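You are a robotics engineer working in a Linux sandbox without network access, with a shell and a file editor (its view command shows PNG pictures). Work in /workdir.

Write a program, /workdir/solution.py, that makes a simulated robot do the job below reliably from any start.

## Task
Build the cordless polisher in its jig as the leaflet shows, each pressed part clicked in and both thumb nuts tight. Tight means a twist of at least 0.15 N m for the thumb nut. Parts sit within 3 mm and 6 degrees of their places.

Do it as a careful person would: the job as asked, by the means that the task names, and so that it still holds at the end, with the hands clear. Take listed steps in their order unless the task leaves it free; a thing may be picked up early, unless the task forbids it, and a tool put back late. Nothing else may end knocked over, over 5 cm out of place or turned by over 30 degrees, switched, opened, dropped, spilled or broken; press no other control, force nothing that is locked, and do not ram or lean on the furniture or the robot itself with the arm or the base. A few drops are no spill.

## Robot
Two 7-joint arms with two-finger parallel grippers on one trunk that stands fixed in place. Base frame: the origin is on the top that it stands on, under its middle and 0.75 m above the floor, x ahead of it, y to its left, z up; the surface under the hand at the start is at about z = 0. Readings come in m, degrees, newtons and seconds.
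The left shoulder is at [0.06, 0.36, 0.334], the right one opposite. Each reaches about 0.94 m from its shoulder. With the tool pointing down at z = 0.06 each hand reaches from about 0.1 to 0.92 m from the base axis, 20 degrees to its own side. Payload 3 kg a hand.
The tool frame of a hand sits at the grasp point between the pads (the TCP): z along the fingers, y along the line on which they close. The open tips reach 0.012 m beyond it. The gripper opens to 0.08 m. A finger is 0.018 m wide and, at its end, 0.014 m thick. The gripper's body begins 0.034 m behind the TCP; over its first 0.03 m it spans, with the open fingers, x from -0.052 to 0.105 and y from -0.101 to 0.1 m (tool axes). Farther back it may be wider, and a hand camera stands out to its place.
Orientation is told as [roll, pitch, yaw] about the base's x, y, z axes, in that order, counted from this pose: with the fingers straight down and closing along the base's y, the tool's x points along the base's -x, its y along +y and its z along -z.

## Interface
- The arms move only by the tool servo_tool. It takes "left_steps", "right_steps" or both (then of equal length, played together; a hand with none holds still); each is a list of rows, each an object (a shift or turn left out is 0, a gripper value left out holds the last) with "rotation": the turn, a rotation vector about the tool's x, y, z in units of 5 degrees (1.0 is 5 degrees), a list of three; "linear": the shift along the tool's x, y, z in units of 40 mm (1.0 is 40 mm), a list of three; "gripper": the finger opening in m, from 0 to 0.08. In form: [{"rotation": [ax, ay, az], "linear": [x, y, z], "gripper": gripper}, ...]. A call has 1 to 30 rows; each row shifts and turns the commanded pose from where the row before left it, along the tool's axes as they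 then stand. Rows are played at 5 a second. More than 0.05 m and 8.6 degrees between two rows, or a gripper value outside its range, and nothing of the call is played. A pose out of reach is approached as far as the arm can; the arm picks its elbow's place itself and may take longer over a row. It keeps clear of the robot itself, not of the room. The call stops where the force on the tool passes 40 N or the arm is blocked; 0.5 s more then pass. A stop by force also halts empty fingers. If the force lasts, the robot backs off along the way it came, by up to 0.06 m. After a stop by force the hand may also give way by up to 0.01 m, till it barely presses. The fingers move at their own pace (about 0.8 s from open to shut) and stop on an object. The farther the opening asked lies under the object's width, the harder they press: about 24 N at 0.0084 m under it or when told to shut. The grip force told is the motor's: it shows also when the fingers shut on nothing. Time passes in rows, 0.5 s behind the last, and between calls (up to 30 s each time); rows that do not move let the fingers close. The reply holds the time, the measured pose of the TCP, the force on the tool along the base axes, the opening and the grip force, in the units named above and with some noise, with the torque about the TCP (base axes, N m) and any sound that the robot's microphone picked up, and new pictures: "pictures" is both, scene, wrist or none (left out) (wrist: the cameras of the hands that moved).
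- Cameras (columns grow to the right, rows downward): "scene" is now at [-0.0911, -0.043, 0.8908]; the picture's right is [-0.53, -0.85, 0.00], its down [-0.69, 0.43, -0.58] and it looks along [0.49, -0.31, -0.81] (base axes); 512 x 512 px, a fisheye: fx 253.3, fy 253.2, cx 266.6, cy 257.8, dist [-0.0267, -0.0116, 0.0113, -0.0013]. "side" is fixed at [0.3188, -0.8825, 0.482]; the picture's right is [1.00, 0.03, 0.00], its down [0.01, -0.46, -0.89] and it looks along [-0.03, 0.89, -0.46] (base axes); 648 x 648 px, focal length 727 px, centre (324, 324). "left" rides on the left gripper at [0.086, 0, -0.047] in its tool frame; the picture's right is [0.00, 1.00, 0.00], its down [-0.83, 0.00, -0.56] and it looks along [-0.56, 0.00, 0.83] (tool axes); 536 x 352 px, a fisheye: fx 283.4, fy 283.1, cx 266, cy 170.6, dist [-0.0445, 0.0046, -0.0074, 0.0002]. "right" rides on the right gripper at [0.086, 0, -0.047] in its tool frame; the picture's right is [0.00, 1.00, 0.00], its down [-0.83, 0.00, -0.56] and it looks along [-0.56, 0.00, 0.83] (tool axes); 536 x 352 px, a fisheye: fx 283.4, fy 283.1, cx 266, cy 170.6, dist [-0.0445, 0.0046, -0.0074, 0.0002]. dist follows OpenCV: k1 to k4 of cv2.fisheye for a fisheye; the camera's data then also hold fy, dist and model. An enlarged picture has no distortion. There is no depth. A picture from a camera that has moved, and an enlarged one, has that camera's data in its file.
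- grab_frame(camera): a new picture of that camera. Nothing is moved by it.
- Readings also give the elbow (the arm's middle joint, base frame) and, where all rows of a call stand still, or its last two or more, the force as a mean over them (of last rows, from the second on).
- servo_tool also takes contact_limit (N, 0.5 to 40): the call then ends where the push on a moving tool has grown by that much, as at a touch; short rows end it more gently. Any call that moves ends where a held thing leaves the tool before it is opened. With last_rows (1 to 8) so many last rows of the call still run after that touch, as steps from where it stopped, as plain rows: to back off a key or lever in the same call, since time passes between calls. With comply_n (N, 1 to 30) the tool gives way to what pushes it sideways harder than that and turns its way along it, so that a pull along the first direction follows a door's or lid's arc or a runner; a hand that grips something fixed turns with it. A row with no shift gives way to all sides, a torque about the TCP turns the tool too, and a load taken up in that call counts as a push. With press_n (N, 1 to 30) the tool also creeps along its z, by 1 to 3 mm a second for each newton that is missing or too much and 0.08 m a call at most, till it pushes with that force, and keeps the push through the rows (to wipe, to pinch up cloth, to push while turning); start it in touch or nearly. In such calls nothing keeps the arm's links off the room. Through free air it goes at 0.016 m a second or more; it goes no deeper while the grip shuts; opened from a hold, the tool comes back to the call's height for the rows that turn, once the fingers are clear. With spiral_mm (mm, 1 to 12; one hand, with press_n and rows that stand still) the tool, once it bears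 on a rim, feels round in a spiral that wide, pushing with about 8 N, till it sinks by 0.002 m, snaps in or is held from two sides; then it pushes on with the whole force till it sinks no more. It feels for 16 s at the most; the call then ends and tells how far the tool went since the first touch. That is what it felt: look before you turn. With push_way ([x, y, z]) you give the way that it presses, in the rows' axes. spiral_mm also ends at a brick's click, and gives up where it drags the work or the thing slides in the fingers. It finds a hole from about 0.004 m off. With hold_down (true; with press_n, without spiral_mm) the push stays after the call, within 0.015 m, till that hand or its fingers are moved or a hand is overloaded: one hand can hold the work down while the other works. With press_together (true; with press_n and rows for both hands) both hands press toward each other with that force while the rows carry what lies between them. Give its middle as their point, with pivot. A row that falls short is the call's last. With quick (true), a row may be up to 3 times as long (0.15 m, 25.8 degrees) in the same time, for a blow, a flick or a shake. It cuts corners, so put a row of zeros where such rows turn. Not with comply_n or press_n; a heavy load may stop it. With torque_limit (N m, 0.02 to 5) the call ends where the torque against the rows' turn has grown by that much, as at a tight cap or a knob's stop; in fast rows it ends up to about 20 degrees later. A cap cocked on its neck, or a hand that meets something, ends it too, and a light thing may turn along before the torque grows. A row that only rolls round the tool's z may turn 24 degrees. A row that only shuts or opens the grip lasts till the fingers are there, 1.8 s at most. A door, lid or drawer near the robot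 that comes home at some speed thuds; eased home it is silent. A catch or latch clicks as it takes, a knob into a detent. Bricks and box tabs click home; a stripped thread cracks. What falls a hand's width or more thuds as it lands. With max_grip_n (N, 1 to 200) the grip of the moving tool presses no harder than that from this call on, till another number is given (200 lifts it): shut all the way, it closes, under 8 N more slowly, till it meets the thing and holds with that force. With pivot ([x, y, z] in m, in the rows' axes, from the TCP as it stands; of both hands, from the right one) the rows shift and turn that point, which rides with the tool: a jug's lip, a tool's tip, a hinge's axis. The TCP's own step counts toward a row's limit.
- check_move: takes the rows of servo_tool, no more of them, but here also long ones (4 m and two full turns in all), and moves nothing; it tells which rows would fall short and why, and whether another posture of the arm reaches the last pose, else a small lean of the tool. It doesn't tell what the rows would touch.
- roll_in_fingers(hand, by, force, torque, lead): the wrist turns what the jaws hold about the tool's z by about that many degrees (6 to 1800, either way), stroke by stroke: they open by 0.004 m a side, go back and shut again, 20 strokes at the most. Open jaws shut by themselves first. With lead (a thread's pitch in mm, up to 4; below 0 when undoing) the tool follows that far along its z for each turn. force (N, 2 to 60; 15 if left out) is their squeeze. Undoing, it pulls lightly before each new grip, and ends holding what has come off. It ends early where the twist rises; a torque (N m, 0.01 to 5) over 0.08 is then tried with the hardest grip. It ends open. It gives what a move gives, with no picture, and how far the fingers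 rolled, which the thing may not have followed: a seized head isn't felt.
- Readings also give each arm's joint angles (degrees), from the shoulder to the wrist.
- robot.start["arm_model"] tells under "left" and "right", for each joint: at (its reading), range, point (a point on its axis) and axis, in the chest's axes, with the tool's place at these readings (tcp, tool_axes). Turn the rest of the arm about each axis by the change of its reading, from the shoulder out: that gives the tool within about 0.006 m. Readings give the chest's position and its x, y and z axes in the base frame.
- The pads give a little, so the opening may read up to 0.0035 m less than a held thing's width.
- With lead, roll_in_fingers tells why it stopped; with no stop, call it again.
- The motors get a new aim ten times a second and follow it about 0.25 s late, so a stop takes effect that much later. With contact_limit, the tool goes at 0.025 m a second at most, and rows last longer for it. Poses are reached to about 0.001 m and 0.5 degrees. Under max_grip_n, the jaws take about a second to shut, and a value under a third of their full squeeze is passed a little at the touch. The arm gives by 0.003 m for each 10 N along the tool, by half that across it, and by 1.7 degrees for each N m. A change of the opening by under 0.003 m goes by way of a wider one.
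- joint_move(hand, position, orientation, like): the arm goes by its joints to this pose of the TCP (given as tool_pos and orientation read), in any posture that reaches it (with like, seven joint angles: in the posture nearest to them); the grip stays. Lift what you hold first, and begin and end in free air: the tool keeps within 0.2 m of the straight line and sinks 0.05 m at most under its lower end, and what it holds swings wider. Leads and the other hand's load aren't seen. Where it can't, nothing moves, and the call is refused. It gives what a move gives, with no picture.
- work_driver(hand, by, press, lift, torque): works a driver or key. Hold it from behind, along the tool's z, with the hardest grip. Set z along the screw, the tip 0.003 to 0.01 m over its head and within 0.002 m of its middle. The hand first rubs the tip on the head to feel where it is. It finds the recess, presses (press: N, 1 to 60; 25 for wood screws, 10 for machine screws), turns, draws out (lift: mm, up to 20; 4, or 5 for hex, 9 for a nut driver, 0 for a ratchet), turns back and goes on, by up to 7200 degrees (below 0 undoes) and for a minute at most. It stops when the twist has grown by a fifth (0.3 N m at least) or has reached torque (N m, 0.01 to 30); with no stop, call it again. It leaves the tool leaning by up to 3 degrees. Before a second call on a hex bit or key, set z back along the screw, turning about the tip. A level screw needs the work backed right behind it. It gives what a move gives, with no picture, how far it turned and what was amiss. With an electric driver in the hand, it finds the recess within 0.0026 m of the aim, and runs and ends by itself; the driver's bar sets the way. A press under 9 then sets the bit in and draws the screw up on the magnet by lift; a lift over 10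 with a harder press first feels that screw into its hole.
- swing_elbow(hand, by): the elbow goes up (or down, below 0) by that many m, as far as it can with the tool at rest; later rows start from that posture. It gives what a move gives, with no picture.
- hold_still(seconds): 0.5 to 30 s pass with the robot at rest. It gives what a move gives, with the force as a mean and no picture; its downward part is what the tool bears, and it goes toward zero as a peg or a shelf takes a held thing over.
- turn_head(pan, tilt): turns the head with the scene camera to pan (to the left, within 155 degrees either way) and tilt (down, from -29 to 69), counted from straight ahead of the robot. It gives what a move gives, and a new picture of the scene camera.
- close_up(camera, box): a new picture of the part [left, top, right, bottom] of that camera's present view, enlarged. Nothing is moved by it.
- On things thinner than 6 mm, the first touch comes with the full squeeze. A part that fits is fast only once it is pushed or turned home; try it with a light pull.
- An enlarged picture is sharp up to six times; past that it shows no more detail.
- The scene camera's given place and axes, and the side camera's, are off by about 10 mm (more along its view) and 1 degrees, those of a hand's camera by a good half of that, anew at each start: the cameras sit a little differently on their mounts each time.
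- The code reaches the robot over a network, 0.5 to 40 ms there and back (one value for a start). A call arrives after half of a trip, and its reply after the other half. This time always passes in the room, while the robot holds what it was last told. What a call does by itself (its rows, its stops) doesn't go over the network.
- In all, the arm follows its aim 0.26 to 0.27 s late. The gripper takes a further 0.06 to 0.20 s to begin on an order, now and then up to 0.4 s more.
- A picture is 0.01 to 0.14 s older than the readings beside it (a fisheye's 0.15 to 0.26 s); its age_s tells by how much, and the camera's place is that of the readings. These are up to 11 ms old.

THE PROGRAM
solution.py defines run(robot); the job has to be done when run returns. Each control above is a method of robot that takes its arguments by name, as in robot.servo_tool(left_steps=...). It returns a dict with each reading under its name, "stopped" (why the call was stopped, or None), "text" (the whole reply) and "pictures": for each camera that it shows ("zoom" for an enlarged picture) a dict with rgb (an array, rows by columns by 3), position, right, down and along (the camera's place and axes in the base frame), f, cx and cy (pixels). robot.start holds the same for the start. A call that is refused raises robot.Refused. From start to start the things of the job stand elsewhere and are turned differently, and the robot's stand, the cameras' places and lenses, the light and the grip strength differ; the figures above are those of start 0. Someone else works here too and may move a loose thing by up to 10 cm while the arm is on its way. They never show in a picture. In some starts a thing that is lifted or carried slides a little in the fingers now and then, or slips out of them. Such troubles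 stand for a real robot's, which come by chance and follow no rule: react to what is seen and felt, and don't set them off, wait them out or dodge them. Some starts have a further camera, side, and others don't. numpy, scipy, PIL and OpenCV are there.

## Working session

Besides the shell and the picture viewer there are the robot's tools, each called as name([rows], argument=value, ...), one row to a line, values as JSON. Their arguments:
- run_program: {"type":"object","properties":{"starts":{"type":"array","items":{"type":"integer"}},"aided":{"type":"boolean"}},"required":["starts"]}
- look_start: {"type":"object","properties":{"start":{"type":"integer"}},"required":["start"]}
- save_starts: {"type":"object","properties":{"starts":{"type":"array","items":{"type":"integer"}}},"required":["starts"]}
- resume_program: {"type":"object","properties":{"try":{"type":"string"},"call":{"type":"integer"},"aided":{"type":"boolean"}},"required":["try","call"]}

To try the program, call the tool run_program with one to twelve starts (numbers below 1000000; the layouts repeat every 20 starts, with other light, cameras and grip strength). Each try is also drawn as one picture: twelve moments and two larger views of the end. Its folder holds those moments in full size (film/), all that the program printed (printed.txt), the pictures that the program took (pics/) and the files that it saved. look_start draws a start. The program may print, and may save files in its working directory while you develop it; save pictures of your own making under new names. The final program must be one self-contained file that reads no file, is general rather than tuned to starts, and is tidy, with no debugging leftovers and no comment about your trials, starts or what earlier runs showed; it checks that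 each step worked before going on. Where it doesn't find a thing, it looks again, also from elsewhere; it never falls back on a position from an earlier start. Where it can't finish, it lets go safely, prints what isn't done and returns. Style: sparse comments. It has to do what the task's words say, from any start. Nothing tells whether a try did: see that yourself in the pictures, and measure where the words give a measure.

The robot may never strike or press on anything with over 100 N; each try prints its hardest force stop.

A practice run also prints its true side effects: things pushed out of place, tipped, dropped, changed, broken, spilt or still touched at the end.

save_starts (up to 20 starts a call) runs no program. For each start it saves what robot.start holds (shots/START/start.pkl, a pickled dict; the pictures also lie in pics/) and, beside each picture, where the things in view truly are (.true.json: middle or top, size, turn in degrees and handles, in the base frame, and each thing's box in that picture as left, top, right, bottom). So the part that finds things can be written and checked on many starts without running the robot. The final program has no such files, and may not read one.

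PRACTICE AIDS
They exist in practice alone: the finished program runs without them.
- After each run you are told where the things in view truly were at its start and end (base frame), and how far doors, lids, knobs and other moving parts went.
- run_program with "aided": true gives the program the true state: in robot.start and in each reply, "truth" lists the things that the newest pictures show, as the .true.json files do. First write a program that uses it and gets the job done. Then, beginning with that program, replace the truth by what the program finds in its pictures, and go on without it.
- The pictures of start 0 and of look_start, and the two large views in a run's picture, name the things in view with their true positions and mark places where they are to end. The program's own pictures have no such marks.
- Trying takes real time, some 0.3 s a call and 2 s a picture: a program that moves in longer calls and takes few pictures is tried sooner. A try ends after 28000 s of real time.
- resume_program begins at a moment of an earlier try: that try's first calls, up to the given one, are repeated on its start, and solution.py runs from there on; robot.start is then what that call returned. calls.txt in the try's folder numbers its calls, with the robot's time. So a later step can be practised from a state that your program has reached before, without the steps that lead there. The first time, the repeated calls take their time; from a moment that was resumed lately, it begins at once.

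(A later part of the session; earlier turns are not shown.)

```bash
cd /workdir; cat dev/p3_job.py
```

```text
# ---------------------------------------------------------------- the job

@dataclass(eq=False)
class Step:
    """Heights are those of the part's underside above the mat, except `tip`, which counts from that underside."""
    name: str
    kind: str
    u: float          # place along the housing
    seat: float
    entry: float      # where it would stand on the rim of its seat, or on its pin
    width: float      # between the fingers
    tip: float        # fingertips when it is held
    clicks: bool = False
    pin: Shape = None
    turns: tuple = (0, 180)   # hand's yaw against the housing when it is put in
    offset: float = 0.0       # grip along the part
    leans: tuple = (0, -8, -16)

    @property
    def height(self):
        return SHAPES[self.kind].height


STEPS = [
    Step('ball bearing', 'bearing', SPINDLE_U, 4, 10, 26, 6, turns=(90, 270)),
    Step('geared spindle', 'spindle', SPINDLE_U, 4.3, 15, 8, 34, True),
    Step('spindle bush', 'bush', SPINDLE_U, 20.3, 62.3, 18, 3, pin=SPINDLE_PIN),
    Step('motor', 'motor', POCKETS['motor'][0], 4, 11, 28, 7, turns=(0,), offset=-11, leans=(-16, -8)),
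    Step('switch', 'switch', POCKETS['switch'][0], 4, 11, 24, 11, True),
    Step('speed control', 'speed', POCKETS['speed'][0], 4, 11, 36, 12, True),
    Step('battery pack', 'battery', POCKETS['battery'][0], 4, 11, 38, 11),
    Step('top shell', 'lid', 0, RIM_Z, 41, 56, 9, leans=(0,)),
    Step('first thumb nut', 'nut', STUD_US[0], LID_Z, 47, 19.5, 3, pin=STUD_PIN, leans=(0,)),
    Step('second thumb nut', 'nut', STUD_US[1], LID_Z, 47, 19.5, 3, pin=STUD_PIN, leans=(0,)),
    Step('power button', 'button', POCKETS['switch'][0], 38.2, 47, 17, 3, True, STEM_PIN),
    Step('speed wheel', 'wheel', POCKETS['speed'][0], 38.7, 47, 16, 3, True, STEM_PIN),
    Step('balance ring', 'ring', SPINDLE_U, LID_Z, 62.3, 32, 3, pin=SPINDLE_PIN),
    Step('backing plate', 'plate', SPINDLE_U, 50, 62.3, 50, 8, True, SPINDLE_PIN),
    Step('polishing pad', 'pad', SPINDLE_U, 71, 77, 56, 8, True, PLATE_PIN),
]
JIG = np.vstack([HOUSING.lines[:, :3], fill(264, 46, FLOOR_Z, step=5)] + [circle(3, 47, u) for u in STUD_US]
                + [fill(164, 10, 12, step=4) + [0, v, 0] for v in (-34, 34)]
                + [fill(11, 34, 12, u, 4) for u in (-143.5, 143.5)])
HOVER, MAT_EDGE = 85.0, 112.0
POSSIBLE, LIKELY, CLEAR, SURE = 0.5, 0.58, 0.72, 0.85  # merits of a sighting


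def bulk(kind):
    """Points on the upper side of a part."""
    shape = SHAPES[kind]
    points = np.vstack([shape.face, *shape.solids] + [rim[::3, :3] for rim in shape.rims])
    return np.vstack([points, fill(274, 56, 24, step=5)]) if kind == 'lid' else points


def aligned(kind, T, like):
    """The same pose of a part, counted with the heading nearest to that of `like`."""
    period = SHAPES[kind].period
    return flat(T[:3, 3], heading(like) + (wrap(heading(T) - heading(like), period) if period else 0))


def alike(kind, a, b):
    return np.linalg.norm((a - b)[:3, 3]) < 4 and abs(wrap(heading(aligned(kind, a, b)) - heading(b))) < 5


def near(a, b):
    return np.hypot(*(a - b)[:2, 3]) < 12


def tumbled(kind, T):
    return kind != 'lid' and tilt(T) > 30


def askew(kind, pitch):
    """How far from upright a part is when it is pitched by this angle."""
    return abs(wrap(pitch, 180 if SHAPES[kind].reversible else 360))


def levelled(step, T):
    """The upright pose that has the gripped stretch of a leaning part in the same place."""
    waist = (step.tip + 3) * UP
    return flat(apply(T, waist) - waist, heading(T))


class Missed(Trouble):
    pass


class Lost(Trouble):
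    pass


class Job:
    def __init__(self, robot):
        self.link = Link(robot)
        self.arms = [Arm(self.link, hand) for hand in ('left', 'right')]
        self.arm = self.housing = None
        self.sightings = {kind: [] for kind in SHAPES}
        self.homes = {}       # where the parts lay at first
        self.fixtures = []
        self.done = []
        self.held = None      # pose of the part in the hand
        self.lost = None      # where the part in work is to be looked for
        self.stuck = None     # a step whose part could not be pressed home
        self.failed = []      # grasps that came to nothing
        self.setbacks = 0

    @property
    def mat(self):
        return self.housing[2, 3]

    def seat(self, step):
        return self.housing @ flat([step.u, 0, step.seat])

    # -------------------------------------------------------- getting about

    def use(self, arm):
        if arm is not self.arm:
            if self.arm:
                self.arm.withdraw(320)
                self.arm.park()
            self.arm = arm
            arm.come(330)
        elif abs(arm.reading('joint angles')[[2, 4]]).max() > 25 and self.held is None:
            arm.withdraw(200)

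    def arms_for(self, place):
        return sorted(self.arms, key=lambda arm: -np.linalg.norm(place[:2] - arm.foot) - 150 * (arm is self.arm))

    def safe_height(self, *goals):
        tallest = max([62] + [step.seat + step.height for step in self.done])
        below = [hang(T) for T in (self.arm.tool, *goals)] + ([] if self.held is None else [np.linalg.norm(self.held[:3, 3])])
        return (6 if self.housing is None else self.mat) + tallest + 12 + max(below)

    def way_to(self, goal):
        z, here = self.safe_height(goal), self.arm.tool
        way = [at_height(here, z)] * int(here[2, 3] < z - 3) + [at_height(goal, z)] * int(goal[2, 3] < z - 3)
        return way + [goal]

    def obstacles(self, but=None):
        points = [apply(self.housing, JIG)] + [apply(holder, circle(12, 10)) for holder in self.fixtures]
        points += [apply(self.seat(step), bulk(step.kind)) for step in self.done]
        points += [apply(T, bulk(kind)) for kind in SHAPES for T in self.wanted(kind) if but is None or not near(T, but)]
        return np.vstack(points)

    def outreach(self, tool):
        """How far the hand's body stands out beyond the housing's axis, away from the robot."""
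        body = apply(tool, [[105, 0, -40], [0, 101, -40], [0, -101, -40]])[:, 0].max()
        return max(body, apply(tool, [0, 0, -200])[0] + 30) - self.housing[0, 3]

    def beyond(self, edge):
        """Stands in for whatever is on the bench past the mat."""
        return apply(self.housing, fill(1200, 120, 95, step=12) - [0, (edge + 60) * np.sign(self.housing[1, 0]), 0])

    def carry(self, step, goal):
        """Takes the held part to a pose of the hand, clear of all things but no higher than need be."""
        arm, load = self.arm, apply(self.held, np.vstack([bulk(step.kind), np.zeros(3)]))
        points = np.vstack([self.obstacles(), self.beyond(max(MAT_EDGE, self.outreach(arm.tool) + 10))])

        def lowest(T):
            about, heights = around(T, points), self.mat + 14 + max(hang(T), hang(T, load)) + np.arange(0, 190, 3)
            return heights[bisect(heights[:-1], 9, key=lambda z: room_for(at_height(T, z), arm.gap + 1, about, load))]

        def route(v):
            ends = [arm.tool, at_height(goal, arm.tool[2, 3])]
            across = self.housing[:3, 1]
            lane = [moved(T, across * (v - across @ (T - self.housing)[:3, 3])) for T in ends if v is not None]
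            path = arm.path(lane + ends[1:], 20)
            heights = [lowest(T) for T in path]
            heights[-1] = max(heights[-1], goal[2, 3])
            return [at_height(T, max(heights[max(i - 1, 0):i + 2])) for i, T in enumerate(path)] + [goal]

        def exposure(way):
            places = np.array([T[:3, 3] for T in [arm.tool] + way])
            return np.linalg.norm(np.diff(places, axis=0), axis=1) @ (places[1:, 2] - self.mat - load[:, 2].max()) ** 2

        def passable(way):
            return all(arm.reaches([moved(T, [-6, 0, 0]) for T in way[first:-1:2]] + [goal]) for first in (1, 2))
        direct = route(None)
        lanes = [] if step.kind == 'lid' or self.setbacks > 1 else [route(v) for v in range(-80, 81, 20)]
        way = next(way for way in sorted(lanes + [direct], key=exposure) if way is direct or passable(way))
        log('   carry', np.array([T[2, 3] - self.mat - load[:, 2].max() for T in way]).round().astype(int).tolist(), 'x', np.array([T[0, 3] for T in way])[[0, len(way) // 2, -1]].round(), '%.2f' % (exposure(way) / exposure(direct)))  #DEV
        arm.rise(way[0][2, 3], gently=15)
        arm.move(*way[1:], step=24, rest=1)

    # -------------------------------------------------------- finding things

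    def begin(self):
        for arm in self.arms:
            arm.rise(420)
        self.arms[1].park()
        guess = self.first_glance()
        for arm in self.arms:
            self.use(arm)
            self.measure_housing(guess if self.housing is None else self.housing)
            for u in (70, 190, 300):
                for kind, merit, T in self.survey(u, 0, [kind for kind in SHAPES if not self.sure_of(kind)]):
                    self.remember(kind, merit, T)
        self.homes = {kind: self.wanted(kind) for kind in SHAPES}
        self.fixtures = self.wanted('spindle')  # its holder
        for kind, known in self.sightings.items():
            del known[len(self.homes[kind]):]

    def first_glance(self):
        for pan, tilt in ((0, 67), (-30, 60), (30, 60), (0, 50)):
            guess = spot_housing(View(self.link('turn_head', pan=pan, tilt=tilt)['pictures']['scene']))
            if guess is not None:
                return guess
        raise Trouble('the lower shell was not found')

    def visit(self, way):
        """Follows a way with the open hand, if the arm can."""
        if not self.arm.reaches(way):
            return False
        try:
            self.arm.move(*way, opening=80, rest=2)
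        except Trouble as trouble:
            log('TROUBLE visit', trouble)  #DEV
            self.arm.withdraw(200)
            return False
        return True

    def view_of(self, target, radius, yaw, lean=0):
        """Takes the hand's camera to face a place. Gives its picture, or None if the arm does not get there."""
        axes = hand_pose(target, yaw, lean)[:3, :3]
        goal = pose(target - axes @ (CAMERA_AT + 185 * CAMERA_AXES[:, 2]), axes)
        if self.housing is not None:
            goal[0, 3] = max(goal[0, 3], self.housing[0, 3] - 80) - max(0, self.outreach(goal) - MAT_EDGE - 45)
        inward = np.r_[self.arm.foot - target[:2], 0] / np.linalg.norm(self.arm.foot - target[:2])
        if any(self.visit(self.way_to(moved(goal, pull * inward))) for pull in (0, 45, 90)):
            return self.arm.look(target, radius)

    def measure_housing(self, guess):
        arm, views, poses = self.arm, [], []
        stations = [(60, -90, 0), (65, 0, -20), (-60, 0, 15), (-60, 90, 0)]
        for u, turn, lean in stations + [(0, turn + 20, lean) for _, turn, lean in stations]:
            line = self.arm.outward(guess)
            tag('cal')  #DEV
            view = self.view_of(apply(line, [u, 0, 12]), 78, heading(line) + turn * arm.side, lean)
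            T, support = find_housing(view, guess) if view else (None, 0)
            if support < 0.4:
                continue
            log('cal view', desc(T), round(support, 2))  #DEV
            views.append((view, support))
            poses.append(T)
            guess = T
            if len(views) >= 4:
                arm.mount, housing, supports = calibrate([v for v, _ in views], poses, None if self.housing is None else self.mat)
                log('CAL', arm.hand, arm.mount, desc(housing), np.array(supports))  #DEV
                kept = [together / alone for together, (_, alone) in zip(supports, views)]
                if min(kept) > 0.8:
                    break
                del views[np.argmin(kept)], poses[np.argmin(kept)]
        else:
            raise Trouble(f'the {arm.hand} camera could not measure the lower shell')
        views = [view for view, _ in views]
        if self.housing is None:
            arm.mount, housing, _ = calibrate(views, poses, self.feel_mat(housing))
            log('CAL', arm.hand, arm.mount, desc(housing), np.array(_))  #DEV
        self.housing = housing
        beside = np.vstack([fill(200, 6, 0, step=4) + [0, v, 0] for v in (-50, 50)])
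        arm.white = np.median(np.vstack([view.colours(apply(housing, beside)) for view in views]), 0)

    def feel_mat(self, housing):
        """The mat's height, from a touch on a stud."""
        arm, top = self.arm, apply(housing, [STUD_US[0], 0, STUD_Z + TIP])
        arm.move(*self.way_to(hand_pose(top + 8 * UP, heading(arm.outward(housing)))), step=25, opening=0)
        touched = arm.descend(top[2] - 4, 4, 1)
        off = arm.tool[2, 3] - top[2]
        log('   floor', touched, '%.2f' % (housing[2, 3] + off), arm.reading('force'))  #DEV
        arm.rise(self.safe_height())
        arm.grip(80)
        return housing[2, 3] + off * (touched and abs(off) < 3)

    def measure_studs(self):
        """Sets the housing's pose by its two studs."""
        found = []
        for u in STUD_US:
            foot = self.housing @ flat([u, 0, 0])
            goal = hand_pose(foot[:3, 3] + (45 + HOVER) * UP, heading(self.arm.outward(self.housing)))
            self.arm.move(*self.way_to(goal), rest=2)
            found.append(self.find_pin(STUD_PIN, foot, 42))
        if all(T is not None for T in found):
            first, second = (T[:3, 3] for T in found)
            way = (first - second) / np.linalg.norm(first - second)
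            self.housing = flat((first + second - sum(STUD_US) * way) / 2, np.degrees(np.arctan2(way[1], way[0])))
            log('   studs', desc(self.housing), '%.1f' % np.linalg.norm(first - second))  #DEV

    def find_pin(self, shape, foot, height):
        tag('pin', height, foot)  #DEV
        T, support = fit([self.arm.look(foot[:3, 3] + height * UP, 25)], shape, foot, [2, 2, 0, 0, 0, 0])
        log('   pin', round(support, 2), (T - foot)[:2, 3], T[:2, 3])  #DEV
        return T if support > 0.55 else None

    def survey(self, u, v, kinds):
        """Looks out along the mat from a place given against the housing. Gives (kind, merit, pose) of what it sees."""
        line = self.arm.outward(self.housing)
        way = self.way_to(hand_pose(apply(line, [u, v, 185]), heading(line)))
        if not kinds or not self.visit(way):
            return []
        tag('survey')  #DEV
        view = self.arm.look_around()
        origin = view.camera[:3, 3]
        middle = np.r_[origin[:2] + line[:2, 0] * 0.55 * origin[2], self.mat]
        return [(kind, merit, T) for kind in kinds for merit, T in find(view, kind, middle, 0.7 * origin[2])
                if -175 < T[0, 3] - self.housing[0, 3] < MAT_EDGE + 10]

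    def taken(self, kind, merit, T):
        """Whether a spot is known to hold something else."""
        others = [self.seat(step) for step in self.done if abs(self.seat(step)[2, 3] - T[2, 3]) < 8 and step.kind != 'lid']
        others += [other for known in self.sightings.values() for better, other in known if better >= merit]
< truncated lines 313-657 >
...l(shape.period)], axes=view.tool[:3, :3])
            return support * min(1, Match(view, shape, T, 0.5).seen / in_view), np.linalg.inv(view.tool) @ T
        in_view = Match(view, shape, view.tool @ self.held, 0.5).seen
        support, held = seen(0, 0, 0)
        log('   hold', round(support, 2), (held - self.held)[:3, 3], DEV.truth(step, view.tool @ self.held))  #DEV
        if support < 0.7:
            slid = max((seen(drop, pitch, 3) for drop in (0, 3, 6, 9) for pitch in (0, -12, 12)), key=lambda s: s[0])
            log('   hold alt', round(slid[0], 2), (slid[1] - self.held)[:3, 3], '%.1f' % tilt(slid[1] @ np.linalg.inv(self.held)))  #DEV
            if slid[0] > support + 0.2:
                support, held = slid
        shift, pitch = (held - self.held)[:3, 3] * [1, 0, 1], tilt(held @ np.linalg.inv(self.held))
        if support > 0.75 and 2 < pitch < 9 and step.kind not in ('nut', 'lid') and not step.offset:
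            self.held = pose(self.held[:3, 3] + shift, held[:3, :3])
        elif self.setbacks < 2 and (support < 0.45 or pitch > 4):
            raise Trouble(f'the {step.name} has turned in the fingers')
        elif support > 0.45 and np.linalg.norm(shift) > 1:
            self.held = moved(self.held, (shift[2] + 0.6 * shift[0]) * UP if shift[2] > 1.5 else trust * shift)

    def aim(self, step):
        """Looks where exactly the part has to go."""
        arm, seat = self.arm, self.seat(step)
        if step.kind == 'lid':
            self.measure_studs()
            return self.seat(step)
        over = self.grasp(step, seat, heading(seat) + self.placing_turn(step), 0)
        arm.move(*self.way_to(at_height(over, self.mat + step.entry + HOVER + step.tip)), rest=2,
                 opening=60 if self.held is None else None)
        if step.pin:
            T = self.find_pin(step.pin, at_height(seat, self.mat), step.entry - 5)
            return seat if T is None else at_height(T, seat[2, 3])
        tag('seat', step.kind, self.housing)  #DEV
        T, support = fit([arm.look(seat[:3, 3], 55)], HOUSING, self.housing, [1, 1, 0, 0, 0, 0.1], (1.5, 1.2, 0.8, 0.5, 0.5))
        log('   housing', round(support, 2), desc(T))  #DEV
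        if support > 0.22:
            self.housing = T
        return self.seat(step)

    def holding_at(self, step, seat, height, shift=(0, 0)):
        """The hand's pose with the held part at a height over the mat, in line with its seat."""
        return at_height(seat, self.mat) @ flat([*shift, height]) @ np.linalg.inv(self.held)

    def load_height(self):
        return (self.arm.tool @ self.held)[2, 3] - self.mat

    def lower(self, step, height, limit, pace=1.5):
        """Lowers the held part to a height, fingers permitting. True if it met something on the way."""
        height = max(height, RIM_Z + 0.8 - step.tip)
        return self.arm.descend(self.arm.tool[2, 3] + height - self.load_height(), limit, pace)

    def ease(self, step):
        """Lets a wide part slide in the fingers when its catch snatches it."""
        if step.kind in ('plate', 'pad'):
            self.arm.grip(self.arm.gap - 3.6)
            log('   eased', self.arm.gap, self.arm.reading('gripper_force'))  #DEV

    def enter(self, step, seat, trust):
        """Starts the held part into its pocket or onto its pin."""
        arm = self.arm
        self.carry(step, self.holding_at(step, seat, step.entry + 13))
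        self.check_hold(step, trust)
        self.ease(step)
        ends = apply(self.held, [[u, 0, 0] for u in ((110, -124) if step.kind == 'lid' else (0,))])

        def blocked(limit):
            met = self.lower(step, step.entry - 4, limit)
            log('   entry %.1f' % (self.load_height() - step.entry), limit, met, arm.reading('force'))  #DEV
            return met and self.load_height() > step.entry - 1.5
        # A part that is held off its middle would turn in the fingers if it were pushed or dragged round.
        for shift in ((0, 0), (-1, 0), (1, 0), (0, 0.9), (0, -0.9)) if step.offset else ((0, 0),):
            above = self.holding_at(step, seat, step.entry + 4, shift)
            arm.rise(above[2, 3])
            arm.move(above, step=10)
            arm.settle(above, ends)
            if not blocked(4) or not step.offset and not blocked(8):
                return
        if not step.offset:
            arm.feel_for_hole()
        if self.load_height() > step.entry - 1.8:
            raise Missed(f'the {step.name} did not go in')

    def push_home(self, step):
        for tries_left in (2, 1, 0):
            self.lower(step, step.seat + 4, 6, 3)
            self.lower(step, step.seat - 2.5, 8)
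            log('   seat %.1f' % (self.load_height() - step.seat), self.arm.reading('force'))  #DEV
            if self.load_height() < step.seat + 5 or step.clicks and 'snap' in self.link.events:
                break
            if not tries_left or step.offset:
                raise Missed(f'the {step.name} stuck on its way in')
            self.arm.feel_for_hole()
        if step.clicks and 'snap' not in self.link.events:
            self.lower(step, step.seat - (6 if step.kind in ('plate', 'pad') else 2.5), 16)
            log('   seat harder %.1f' % (self.load_height() - step.seat), self.arm.reading('force'))  #DEV

    def insert(self, step, seat, trust=0.5):
        """Puts the held part in as far as the fingers can take it."""
        self.enter(step, seat, trust)
        if step.kind != 'nut':
            self.push_home(step)

    def release(self, step):
        self.held = None
        self.arm.grip(step.width + 9)
        self.arm.rise(self.mat + step.seat + step.height + TIP + 12, gently=10)

    def tamp(self, step, limits=(8, 14, 22, 8)):
        """Presses a part home with the fingertips. Gives how high it then stands over its seat."""
        opening = 11 if step.kind in ('bush', 'ring') else 0
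        arm, top = self.arm, apply(self.seat(step), [70 * (step.kind == 'lid'), 0, step.height + TIP])
        along = heading(self.housing)
        goal = hand_pose(top + 12 * UP, along + 90 * round((arm.angles(arm.tool)[0] - along) / 90))
        if near(arm.tool, goal) and arm.tool[2, 3] < goal[2, 3] + 10:
            arm.move(goal, opening=opening, rest=3)
        else:
            arm.move(*self.way_to(goal), opening=opening)
        arm.settle(goal, within=0.8)
        for limit in limits:
            if limit == 17: arm.descend(top[2] - 6, 10); log('   pretamp', step.kind)  #DEV
            arm.descend(top[2] - 3.5 - 0.3 * limit, limit)
            if step.kind == 'bearing' and arm.tool[2, 3] > top[2] + 2.5:  # cocked on the rim of its seat
                arm.feel_for_hole()
            proud = arm.tool[2, 3] - top[2]
            log('   tamp', step.kind, limit, '%.1f' % proud, arm.reading('force'))  #DEV
            if proud < 0.8:
                break
        arm.rise(goal[2, 3])
        return proud

    def looks_placed(self, step):
        arm, seat = self.arm, self.seat(step)
        goal = moved(arm.tool, seat[:3, 3] + (step.height + HOVER) * UP - arm.tool[:3, 3])
        arm.move(*self.way_to(goal), opening=60, rest=2)
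        tag('placed', step.kind, seat)  #DEV
        view, shape = self.look_at(step, seat), SHAPES[step.kind]
        T, support = fit([view], shape, seat, [1, 1, 0, 0, 0, 0.5 * bool(shape.period)])
        log('   placed', round(support, 2), (T - seat)[:2, 3], '%.2f' % wrap(heading(T) - heading(seat)), 'app %.2f' % appearance(view, step.kind, T), DEV.truth(step, seat))  #DEV
        return support * appearance(view, step.kind, T) > 0.5 and np.linalg.norm((T - seat)[:3, 3]) < 2.8

    # -------------------------------------------------------- thumb nuts

    def stroke_start(self, step):
        arm = self.arm
        return arm.side * arm.bearing(self.seat(step)[:3, 3]) + (190 if arm.side > 0 else 100)

    def regrip(self, step, stud, yaw, tip, opening):
        """Lets go of the nut, turns back clear of the stems beside it and takes hold again."""
        arm = self.arm
        back = yaw - arm.angles(arm.tool)[0]
        arm.play([{'gripper': (step.width + 6.5) / 1000}, {}] + arm.plumb(arm.tool[2, 3] - self.mat - 62, 10) + roll(-back))
        goal = hand_pose(np.r_[stud, self.mat + tip + TIP], yaw)
        arm.play(arm.rows([goal]) + [{}, {'gripper': opening / 1000}])

    def screw(self, step, stud):
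        """Runs down and tightens the nut that the fingers hold on its stud."""
        arm, start = self.arm, self.stroke_start(step)
        self.held = None
        arm.play([{}] * 4, press_n=4, comply_n=2)
        for torque in (0.22, 0.22, 0.18):
            for stroke in range(10):
                if stroke:
                    self.regrip(step, stud, start, 42, step.width - 5)
                stopped = arm.play(roll(280, 0.8 if stroke else 1.2), torque_limit=0.1)
                log('   stroke', stroke, stopped, arm.tool[:3, 3], round(arm.angles(arm.tool)[0]), 'gap %.1f' % arm.gap, arm.reading('gripper_force'))  #DEV
                if not arm.holds(step.width):
                    raise Trouble(f'the {step.name} is not between the fingers')
                if stopped:
                    break
            self.regrip(step, stud, heading(self.arm.outward(self.housing)) + 30, 39.5, 0)
            reply = self.link('roll_in_fingers', hand=arm.hand, by=120, force=24, torque=torque, lead=1.0)
            log('   roll', [l for l in reply['text'].splitlines() if 'rolled' in l or 'stopped' in l])  #DEV
            if 'rose to the torque' in reply['text']:
                return
            self.regrip(step, stud, start, 42, step.width - 5)
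        raise Trouble(f'the {step.name} did not get tight')

    def take_on_stud(self, step, T):
        goal = hand_pose(T[:3, 3] + (step.tip + 2 + TIP) * UP, self.stroke_start(step))
        self.arm.move(*self.way_to(moved(goal, 15 * UP)), opening=step.width + 7)
        self.arm.settle(moved(goal, 15 * UP))
        self.arm.descend(goal[2, 3], 5, 4)
        self.arm.grip(step.width - 5)

    # -------------------------------------------------------- the steps

    def secure(self, always=False):
        """Presses every stack of clicked parts again for as long as one of them is heard to pop loose."""
        stacks = [[step for step in self.done if step.u == u and step.clicks] for u in (SPINDLE_U, 0, -27)]
        for _ in range(4):
            if not self.link.noticed('pop') and not always:
                return
            always = False
            for stack in filter(None, stacks):
                if stack[-1].kind != 'plate' and self.tamp(stack[-1], (17, 22)) > 2.5:
                    raise Trouble(f'the {stack[-1].name} stands too high')
        raise Trouble('a pressed part keeps coming loose')

    def on_seat(self, step, T):
        seat = self.seat(step)
        turned = abs(wrap(heading(aligned(step.kind, T, seat)) - heading(seat)))
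        level = tilt(T) < (16 if step.kind == 'bearing' else 10)
        return np.hypot(*(T - seat)[:2, 3]) < 3 and level and turned < 4 and T[2, 3] < self.mat + step.entry - 0.5

    def is_home(self, step, proud):
        """Whether a part that was let go at this height over its seat is home. In doubt it is pressed and felt."""
        clicked = not step.clicks or 'snap' in self.link.events
        if step.kind == 'plate':  # fingertips on top of it can jam it, so it is only ever pushed by its rim
            return proud < (2.5 if clicked else 1.2) and (self.looks_placed(step) or self.setbacks > 0)
        return clicked and proud < 1.2 and self.looks_placed(step) or abs(self.tamp(step)) < 2

    def build(self, step):
        T = self.locate(step)
        self.use(self.arms_for(T[:3, 3])[0])
        jammed = step is self.stuck and (T - self.seat(step))[2, 3] > 1.2
        if not self.on_seat(step, T) or jammed and step.kind not in ('bearing', 'nut', 'plate'):
            seat = self.aim(step)
            self.pick(step)
            try:
                self.insert(step, seat)
            except Missed:
                log('   MISSED')  #DEV
                self.arm.rise(self.safe_height(), gently=30)
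                seat = self.aim(step)
                self.insert(step, seat, trust=1)
        elif step.kind == 'plate':
            seat = T
            self.pick(step)
            self.ease(step)
            self.push_home(step)
        else:
            seat = T
            self.forget(T)
            if step.kind == 'nut':
                self.take_on_stud(step, T)
        self.lost, proud = seat[:3, 3], np.inf
        if step.kind == 'nut':
            self.screw(step, seat[:2, 3])
            proud = 0
        elif self.held is not None:
            proud = self.load_height() - step.seat
        if proud < np.inf:
            self.release(step)
        if not self.is_home(step, proud):
            self.stuck = step
            raise Trouble(f'the {step.name} is not in its place')
        self.lost = None
        self.done.append(step)

    def recover(self, step):
        """Frees the hand; a part that it still holds is set down. Notes where the part is to be looked for."""
        arm = self.arm
        if self.held is not None:
            try:
                if arm.gap > 3 and arm.reading('gripper_force') > 3 and not self.link.events & {'left the tool', 'snap'}:
                    self.set_down(step)
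            except Trouble as trouble:
                print(f'{step.name}: {trouble}')
            self.held, self.lost = None, (arm.tool @ self.held)[:3, 3]
        if arm.gap > 2:
            arm.grip(max(arm.gap + 6, step.width + 9))
        arm.rise(self.safe_height(), gently=20)

    def run(self):
        if not DEV.restore(self):  #DEV
          self.begin()
        for step in STEPS:
            if step in self.done: continue  #DEV
            DEV.save(self, step)  #DEV
            self.setbacks = 0
            while step not in self.done:
                try:
                    self.build(step)
                except Trouble as trouble:
                    print(f'{step.name}: {trouble}')
                    log('TROUBLE', trouble)  #DEV
                    self.recover(step)
                    self.setbacks += 5 if isinstance(trouble, Lost) else 1
                    if self.setbacks > 9:
                        raise
            self.secure(always=step is STEPS[-1])
            DEV.after(self, step)  #DEV


def roll(angle, lead=0.0):
    """Rows that turn the tool clockwise about its own axis while it advances by `lead`."""
    count = int(np.ceil(abs(angle) / 23.9))
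    return [{'rotation': [0, 0, angle / count / 5], 'linear': [0, 0, lead / count / 40]} for _ in range(count)]


def run(robot):
    job = Job(robot)
    try:
        job.run()
    except Exception as trouble:
        log(__import__('traceback').format_exc())  #DEV
        print('Stopped:', trouble)
        print('Not done:', ', '.join(step.name for step in STEPS if step not in job.done))
    if job.arm:
        job.arm.rise(250)
```

```bash
cd /workdir; sed -n 312,660p dev/p3_job.py
```

```text
        others += [other for known in self.sightings.values() for better, other in known if better >= merit]
        return any(near(T, other) for other in others + self.fixtures * (kind != 'spindle'))

    def remember(self, kind, merit, T):
        """Each spot is taken for the part that it looks most like."""
        if merit >= LIKELY and not self.taken(kind, merit, T):
            self.forget(T)
            self.sightings[kind] = sorted(self.sightings[kind] + [(merit, T)], key=lambda known: -known[0])

    def forget(self, T):
        for known in self.sightings.values():
            known[:] = [(merit, other) for merit, other in known if not near(T, other)]

    def sure_of(self, kind):
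        return sum(merit > SURE for merit, _ in self.sightings[kind]) >= sum(step.kind == kind for step in STEPS)

    def wanted(self, kind):
        return [T for _, T in self.sightings[kind][:sum(s.kind == kind and s not in self.done for s in STEPS)]]

    def afloat(self, kind, T):
        """Whether nothing is known to bear a part in this pose."""
        body, points = apply(T, bulk(kind)), self.obstacles(T)
        under = points[spacing(points, body.mean(0)) < spacing(body, body.mean(0)).max() + 3]
        return not self.mat - 9 < body[:, 2].min() < under[:, 2].max(initial=self.mat) + 3

    def views_of(self, target, radius):
        arm = self.arm
        for twist, lean in ((10, 0), (100, 0), (55, 0), (-40, -20), (40, -20), (0, -35), (145, 0)):
            view = self.view_of(target, radius, arm.side * (arm.bearing(target) + twist), lean)
            if view:
                yield view

    def hunt(self, step, place, reach):
        """Looks at a place from several sides for a part that may lie anyhow. Gives the best (merit, pose)."""
        self.use(self.arms_for(place)[0])
        kind, seat, shape, levels = step.kind, self.seat(step), SHAPES[step.kind], [0]
        if spacing(apply(self.housing, JIG), place).min() < reach:
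            levels += [RIM_Z] + [LID_Z] * (step.seat >= RIM_Z)
        target = np.r_[place[:2], self.mat + 10 + np.mean(levels)]
        tag('hunt', step.kind, target)  #DEV
        stations = self.views_of(target, reach + 15 + 60 * (kind == 'lid'))
        views = list(islice(stations, 2))
        if len(views) < 2:
            return 0.0, seat
        built = [self.seat(other) for other in self.done if other.u != step.u and other.kind != 'lid']

        def rated(found):
            merit, T = found
            doubtful = any(near(T, other) for other in built) or self.afloat(kind, T)
            if merit > 0.45: log('     cand', round(merit, 2), desc(T), 'tilt %.1f' % tilt(T), 'doubt' * int(doubtful), 'taken' * self.taken(kind, merit, T))  #DEV
            known = self.taken(kind, merit, T) or any(near(T, other) for other in self.wanted(kind))
            return 0.0 if known else merit - 0.25 * doubtful, T
        expected = [moved(seat, rise * UP) for rise in np.arange(0, step.entry - step.seat + 2, 2)]
        found = find_in_space(views, kind, [np.r_[place[:2], self.mat + z] for z in levels], reach, expected)
        merit, T = best_of([(0.0, seat), *map(rated, found)])
        if merit < SURE and kind != 'lid':
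            views += islice(stations, 1)
            log('     tumbled search')  #DEV
            for other in map(rated, find_tumbled(views, kind, target + 15 * UP, reach, self.mat)):
                if other[0] > merit + 0.03:
                    merit, T = other
                if other[0] > CLEAR:
                    break
        log('   hunt', place[:2].round(), reach, round(merit, 2), desc(T), 'tilt %.1f' % tilt(T), DEV.truth(step, T))  #DEV
        if abs(T[2, 3] - self.mat) < 1.5 and tilt(T) < 8:
            T = flat(np.r_[T[:2, 3], self.mat], heading(T))
            T, _ = fit(views, shape, T, [2, 2, 0, 0, 0, 2 * bool(shape.period)])
        return merit, T if tilt(T) > 4 else flat(T[:3, 3], heading(T))

    def leads(self, step, last):
        """Places worth a close look, with their reach: where a part was last, what surveys show, the whole mat."""
        place = self.arm.tool[:3, 3] if last is None else last
        if last is not None:
            yield last, 55
        patches = [apply(self.housing, [u, v, 0]) for u in range(-400, 401, 100) for v in (-100, 0, 100)]
        tried, stations = [], list(product(self.arms, (-30, 70, 180, 300, 400), (0, 75, -50)))
        stations += [(None, patch, 0) for patch in patches]

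        def remoteness(station):
            arm, u, v = station
            if arm is None:
                return np.linalg.norm(u - place) + (1000 if last is None else 100)
            middle = apply(arm.outward(self.housing), [u + 50, 2 * v * arm.side, 0])
            return np.linalg.norm(middle - place) + 100 * (arm is not self.arm)
        while stations:
            arm, u, v = stations.pop(min(range(len(stations)), key=lambda i: remoteness(stations[i])))
            if arm is None:
                yield u, 55
                continue
            self.use(arm)
            for kind, merit, T in self.survey(u, v * arm.side, [step.kind])[:2]:
                if merit > 0.45 and not self.taken(kind, merit, T) and not any(near(T, other) for other in tried):
                    tried.append(T)
                    yield T[:3, 3], 20

    def search(self, step):
        last, self.lost, best = self.lost, None, (0.0, None)
        for place, reach in self.leads(step, last):
            found = self.hunt(step, place, reach)
            middle = apply(found[1], step.height / 2 * UP)
            doubtful = found[0] < CLEAR and reach > 20 or spacing(middle, place) > reach and tilt(found[1]) > 4
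            if found[0] > 0.4 and doubtful:
                found = self.hunt(step, middle, 20)
            best = best_of([best, found])
            if best[0] > CLEAR:
                break
        if best[0] < LIKELY:
            raise Lost(f'the {step.name} was not found')
        self.remember(step.kind, 1.0, best[1])

    def locate(self, step):
        if self.lost is not None or not self.sightings[step.kind]:
            self.search(step)
        return min(self.wanted(step.kind), key=lambda T: np.linalg.norm((T - self.seat(step))[:2, 3]))

    def look_at(self, step, T):
        radius = min(np.hypot(*bulk(step.kind)[:, :2].T).max(), 60)
        return self.arm.look(T[:3, 3] + step.height / 2 * UP, radius + step.height / 3 + 12)

    def inspect(self, step, T):
        """A close look at a loose part. Gives its pose, or None if it is not where it was seen before."""
        tag('inspect', step.kind, T)  #DEV
        found = find(self.look_at(step, T), step.kind, T[:3, 3], 8, T)
        log('   inspect', [(round(float(m), 2), desc(T), DEV.truth(step, T)) for m, T in found[:1]], np.array([m for m, T in found[1:3]]))  #DEV
        found = [seen for merit, seen in found if merit > max(POSSIBLE, found[0][0] - 0.1) and alike(step.kind, seen, T)]
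        return aligned(step.kind, found[0], T) if found else None

    # -------------------------------------------------------- picking up

    def placing_turn(self, step):
        arm, along = self.arm, heading(self.housing)
        if step.kind == 'nut':
            return self.stroke_start(step) - along
        return min(step.turns, key=lambda turn: abs(arm.side * arm.unwound(along + turn) - 120))

    def grasp(self, step, T, yaw, lean, lift=0):
        height = step.tip + lift + TIP * np.cos(np.radians(lean)) + 9 * abs(np.sin(np.radians(lean)))
        return hand_pose(apply(levelled(step, T), [step.offset, 0, height]), yaw, lean)

    def upright_grasps(self, step, T):
        """Ways to take a part that stands or leans, as (cost, hand's pose, width, whether the hold is a poor one)."""
        shape = SHAPES[step.kind]
        yaws = heading(T) + self.placing_turn(step) + np.arange(0, 360, shape.period) if shape.period else np.arange(0, 360, 15)
        lifts = [0] + [lift for lift in (2, 4, 6) if step.tip + lift < min(step.height, shape.face[0, 2]) - 2.4]
        for yaw, lean, lift in product(yaws, step.leans, lifts):
            tool = self.grasp(step, T, yaw, lean, lift)
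            cant = abs(tool[:3, 1] @ T[:3, 2])
            yield abs(lean - step.leans[0]) / 4 + 25 * cant + (lift and 10 + lift), tool, step.width + 12 * cant, lift or tilt(T) > 4

    def tumbled_grasps(self, step, T):
        """Ways to take a tumbled part so that leaning the hand turns it up again."""
        shape = SHAPES[step.kind]
        core, body = shape.solids[0], apply(T, np.vstack(shape.solids))
        floor = np.clip(body[:, 2].min(), self.mat - 6, self.mat)
        stretches = [(core, 0, 0)]
        if step.kind == 'spindle':
            stretches += [(core, -7, 1), (core, 10, 2), (GEAR, 0, 25), (shape.solids[2], -7, 25)]
        for (core, along, worse), yaw in product(stretches, range(0, 360, 5 if shape.period or abs(T[2, 2]) < 0.7 else 15)):
            waist = apply(T, (core.min(0) + core.max(0)) / 2 + along * UP)
            top = body[:, 2].max() if shape.period else waist[2] + abs(T[2, 2]) * np.ptp(core[:, 2]) / 2
            forward, side = rot('z', yaw).T[:2]
            across = abs(side @ T[:3, :3])
            cant = np.sqrt(max(0, 1 - across[:2].max() ** 2)) if shape.period else across[2]
            extent = (apply(T, core) if step.kind == 'spindle' else body) @ side
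            if cant > 0.4 or np.ptp(extent) > 72:
                continue
            middle = waist + side * ((extent.max() + extent.min()) / 2 - waist @ side)
            pitch = np.degrees(np.arctan2(T[:3, 2] @ forward, T[2, 2]))
            for lean, lift in product((-30, -25, -20, -10, 0, 15, 30, 40), (0, 3, 6, 12)):
                tool = hand_pose(middle, yaw, lean)
                tool[2, 3] = max(waist[2] + 3, floor + 1.5 + hang(tool)) + lift
                tips = apply(tool, [[-9, 0, TIP], [9, 0, TIP]])[:, 2].min()
                if step.kind == 'spindle' and core is not GEAR and abs(apply(np.linalg.inv(tool) @ T, GEAR)[:, 0]).min() < 10:
                    continue
                if tips < top - 3.5 and apply(np.linalg.inv(tool), body)[:, 2].min() > -30:
                    left = askew(step.kind, pitch + np.arange(-20, 61) - lean).min()
                    shallow = max(0, tips - waist[2] + 5)
                    cost = max(left, 5) / 3 + abs(lean) / 12 + 25 * cant + lift / 4 + shallow / 2 + worse
                    yield cost, tool, np.ptp(extent), True

    def plan(self, step, T):
        """The best grasp that is free and in reach, as (hand's pose, opening, whether the hold is a poor one), or None."""
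        arm, points, options = self.arm, self.obstacles(T), []
        grasps = self.tumbled_grasps if tumbled(step.kind, T) else self.upright_grasps
        for (cost, tool, width, poor), spare in product(grasps(step, T), (14, 8)):
            twist = arm.twist(tool)
            room = room_for(tool, width + spare, around(tool, points)) if -105 < twist < 195 else 0
            if room > 0.8:
                cost += max(0, 7 - room, 14 - 4 * room) + abs(twist - 50) / 50 + (14 - spare) / 3
                cost += max(0, self.outreach(tool) - MAT_EDGE) / 20
                cost += 12 * sum(near(tool, other) and abs(tool - other)[:3, :3].max() < 0.3 for other in self.failed)
                options.append((cost, tool, width + spare, poor))
        tried, barely = set(), None
        for _, tool, opening, poor in sorted(options, key=lambda option: option[0]):
            way, stance = self.way_to(moved(tool, HOVER * UP)) + [tool], tuple(np.round(arm.angles(tool) / [14, 4, 90]))
            if stance not in tried and arm.reaches(way):
                log('   plan', arm.angles(tool)[:2], tool[:3, 3], poor, round(opening, 1), 'tried', len(tried), 'room %.1f' % room_for(tool, opening, points))  #DEV
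                if arm.reaches(way + [moved(tool, shift) for shift in ([-3, 3, -1.5], [-3, -3, -1.5])]):
                    return tool, opening, poor
                barely = barely or (tool, opening, poor)
            tried.add(stance)
        return barely

    def approach(self, step):
        """Brings the open fingers over the part. Gives the part's pose, the grasp and whether that is a poor one."""
        for first in (True, False):
            T = self.locate(step)
            self.lost = T[:3, 3]
            self.forget(T)
            for arm in self.arms_for(T[:3, 3]):
                self.use(arm)
                choice = self.plan(step, T)
                if choice:
                    break
            if not choice:
                raise Lost(f'no way was found to take the {step.name}')
            tool, opening, poor = choice
            self.failed.append(tool)
            arm.move(*self.way_to(moved(tool, HOVER * UP)), opening=opening, rest=2)
            seen = T if tilt(T) > 4 else self.inspect(step, T)
            if seen is not None or not first:
                break
        seen = T if seen is None else seen
        tool = seen @ np.linalg.inv(T) @ tool
        above = moved(tool, (min(step.height - step.tip, 14) + 4) * UP)
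        if tilt(T) > 4:
            above = at_height(tool, apply(T, bulk(step.kind))[:, 2].max() + hang(tool) + 5)
        above = moved(above, 15 * bool(self.setbacks) * UP)
        arm.move(above, step=25)
        arm.settle(above, within=0.6)
        return seen, tool, poor

    def pick(self, step):
        T, tool, poor = self.approach(step)
        arm = self.arm
        if arm.descend(tool[2, 3], 5, 4) and arm.tool[2, 3] > tool[2, 3] + 2:
            raise Trouble(f'the fingers met something on their way to the {step.name}')
        arm.grip(0)
        self.link.events -= {'left the tool', 'snap'}
        if arm.gap > 4:
            self.failed.clear()
        log('   grip', (arm.tool - tool)[:3, 3], 'gap %.1f' % arm.gap, arm.reading('gripper_force'))  #DEV
        if tumbled(step.kind, T) and arm.gap > 4:
            self.held = np.linalg.inv(arm.tool) @ T
            raise Trouble(f'the {step.name} has to be turned up')
        if not arm.holds(step.width):
            raise Trouble(f'the fingers did not close on the {step.name}')
        upright = flat(levelled(step, T)[:3, 3], arm.angles(arm.tool)[0] - self.placing_turn(step))
        self.held, self.lost = np.linalg.inv(arm.tool) @ upright, None
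        self.held[1, 3] = 0
        if not self.setbacks:
            self.homes[step.kind].insert(0, T)
        if poor and self.setbacks < 7:
            raise Trouble(f'the {step.name} has to be set down and taken afresh')

    def home_for(self, step):
        """The hand's pose that puts the held part on a place which it or another part has left."""
        points, radius = self.obstacles(), min(np.hypot(*bulk(step.kind)[:, :2].T).max(), 30)
        for home in sum(self.homes.values(), self.homes[step.kind]):
            choice = spacing(points, home[:3, 3]).min() > radius + 2 and self.plan(step, home)
            if choice:
                return moved(choice[0], home[:3, 3] - (choice[0] @ self.held)[:3, 3])

    def righting_leans(self, step, load):
        """Ways to let go of a tumbled part, as (cost, lean, best twist, height). Failing all, it is laid ready for another try."""
        now, present = askew(step.kind, tilt(self.arm.tool @ self.held)), 5 * round(self.arm.angles(self.arm.tool)[1] / 5)
        easy, most, fall = (26, 41, 1) if step.kind == 'spindle' else (15, max(now - 55, 30), 16)
        for lean in range(-30, 71, 5):
            tool = hand_pose([0, 0, 0], 0, lean)
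            left, drop = askew(step.kind, tilt(tool @ self.held)), max(0, hang(tool) + 1.5 - hang(tool, load))
            z = self.mat + hang(tool, load) + drop
            if left < most and drop < fall:
                yield max(left - max(now - 90, easy), 0) / 2.5 + left / 15 + drop / 2 + abs(lean) / 30, lean, 170 if lean > 10 else 50, z
            elif lean == present:
                yield 25, lean, 30 if self.held[0, 2] > 0 else 180, z

    def drag(self, step, tool):
        """The hand's level shift that draws a leaning spindle upright while its foot stays on the mat."""
        T = tool @ self.held
        if step.kind != 'spindle' or tilt(T) > 45:
            return np.zeros(3)
        return -T[:3, 2] * [1, 1, 0] * (np.linalg.inv(self.held)[2, 3] + 6)

    def righting_pose(self, step):
        """The hand's pose that puts a tumbled part on a free spot of the mat, as upright as the hand can lean it."""
        arm, load = self.arm, apply(self.held, bulk(step.kind))
        points = np.vstack([self.obstacles(), self.beyond(MAT_EDGE)])
        low, high = np.sort([T[:3, 3] for T in sum(self.homes.values(), [])], 0)[[1, -2]]
        spots = lattice((low + high) / 2, (high - low) / 2 * [1, 1, 0], 14)
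        space = np.array([spacing(points, spot).min() for spot in spots]) - np.ptp(load, axis=0).max() / 2
        costs = spacing(spots, arm.tool[:3, 3]) / 100 + np.maximum(0, 35 - space) / 5 + self.setbacks * np.random.random(len(spots))
        options = [(cost + costs[i] + abs(twist - best) / 50, spots[i], z, arm.side * (arm.bearing(spots[i]) + twist), lean)
                   for (cost, lean, best, z), i, twist in
                   product(self.righting_leans(step, load), np.flatnonzero(space > 4), range(-90, 191, 20))]
        refused = set()
        for _, spot, z, yaw, lean in sorted(options, key=lambda option: option[0]):
            goal, stance = hand_pose(np.r_[spot[:2], z], yaw, lean), (*np.round(spot[:2] / 60), round(yaw / 30), lean // 15)
            end = moved(goal, self.drag(step, goal))
            if stance not in refused and all(room_for(T, arm.gap + 12, around(T, points), load) > 3 for T in (goal, end)):
                if arm.reaches(self.way_to(goal) + [moved(T, [-5, 0, -3]) for T in (goal, end)]):
                    log('   righting', goal[:3, 3], arm.angles(goal)[:2], 'left %.0f' % tilt(goal @ self.held), 'drop %.0f' % (z - self.mat - hang(goal, load)), 'refused', len(refused))  #DEV
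                    return goal
                refused.add(stance)

    def set_down(self, step):
        arm = self.arm
        if step.kind == 'spindle' and not tumbled(step.kind, arm.tool @ self.held):
            self.held = self.spindle_hold()
        righting = step.kind == 'spindle' or tumbled(step.kind, arm.tool @ self.held)
        goal = None if righting else self.home_for(step)
        goal = self.righting_pose(step) if goal is None else goal
        if goal is None:
            return
        self.carry(step, moved(goal, 20 * UP))
        arm.settle(moved(goal, 20 * UP), within=0.3 + righting)
        arm.descend(max(goal[2, 3] - 8, self.mat + hang(goal) + 1), 4, 3)
        log('   set down', (arm.tool - goal)[:3, 3], arm.reading('force'))  #DEV
        if np.linalg.norm(self.drag(step, goal)) > 4:
            arm.sweep(self.drag(step, goal))
            log('   swept', (arm.tool - goal)[:3, 3], self.drag(step, goal), arm.gap)  #DEV

    # -------------------------------------------------------- putting in

    def spindle_hold(self):
        tag('hold', 'spindle', self.held)  #DEV
        held, merit = find_held_spindle(self.arm.look_between_fingers())
        log('   spindle hold', round(merit, 2), held[:3, 3], '%.0f' % np.degrees(np.arctan2(-held[0, 2], -held[2, 2])), DEV.truth(STEPS[1], self.arm.tool @ held))  #DEV
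        return held if merit > 0.45 else self.held

    def check_hold(self, step, trust=0.5):
        """Makes sure that the part is still between the fingers, and follows it if it has slid."""
        if not self.arm.holds(step.width):
            raise Trouble(f'the {step.name} is no longer held properly')
        if step.kind == 'spindle':
            held = self.spindle_hold()
            if tilt(DOWN @ held[:3, :3]) > 9:
                raise Trouble(f'the {step.name} has turned in the fingers')
            if trust == 1 or abs(held - self.held)[2, 3] > 4:
                self.held = pose(held[:3, 3], self.held[:3, :3])
            return
        tag('hold', step.kind, self.held)  #DEV
        view, shape = self.arm.look_between_fingers(), SHAPES[step.kind]

        def seen(drop, pitch, give):
            guess = view.tool @ pose([0, 0, drop], rot('y', pitch)) @ self.held
            T, support = fit([view], shape, guess, [2, 0.3, 2, 0, give, 0.5 * bool(shape.period)], axes=view.tool[:3, :3])
            return support * min(1, Match(view, shape, T, 0.5).seen / in_view), np.linalg.inv(view.tool) @ T
        in_view = Match(view, shape, view.tool @ self.held, 0.5).seen
        support, held = seen(0, 0, 0)
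```

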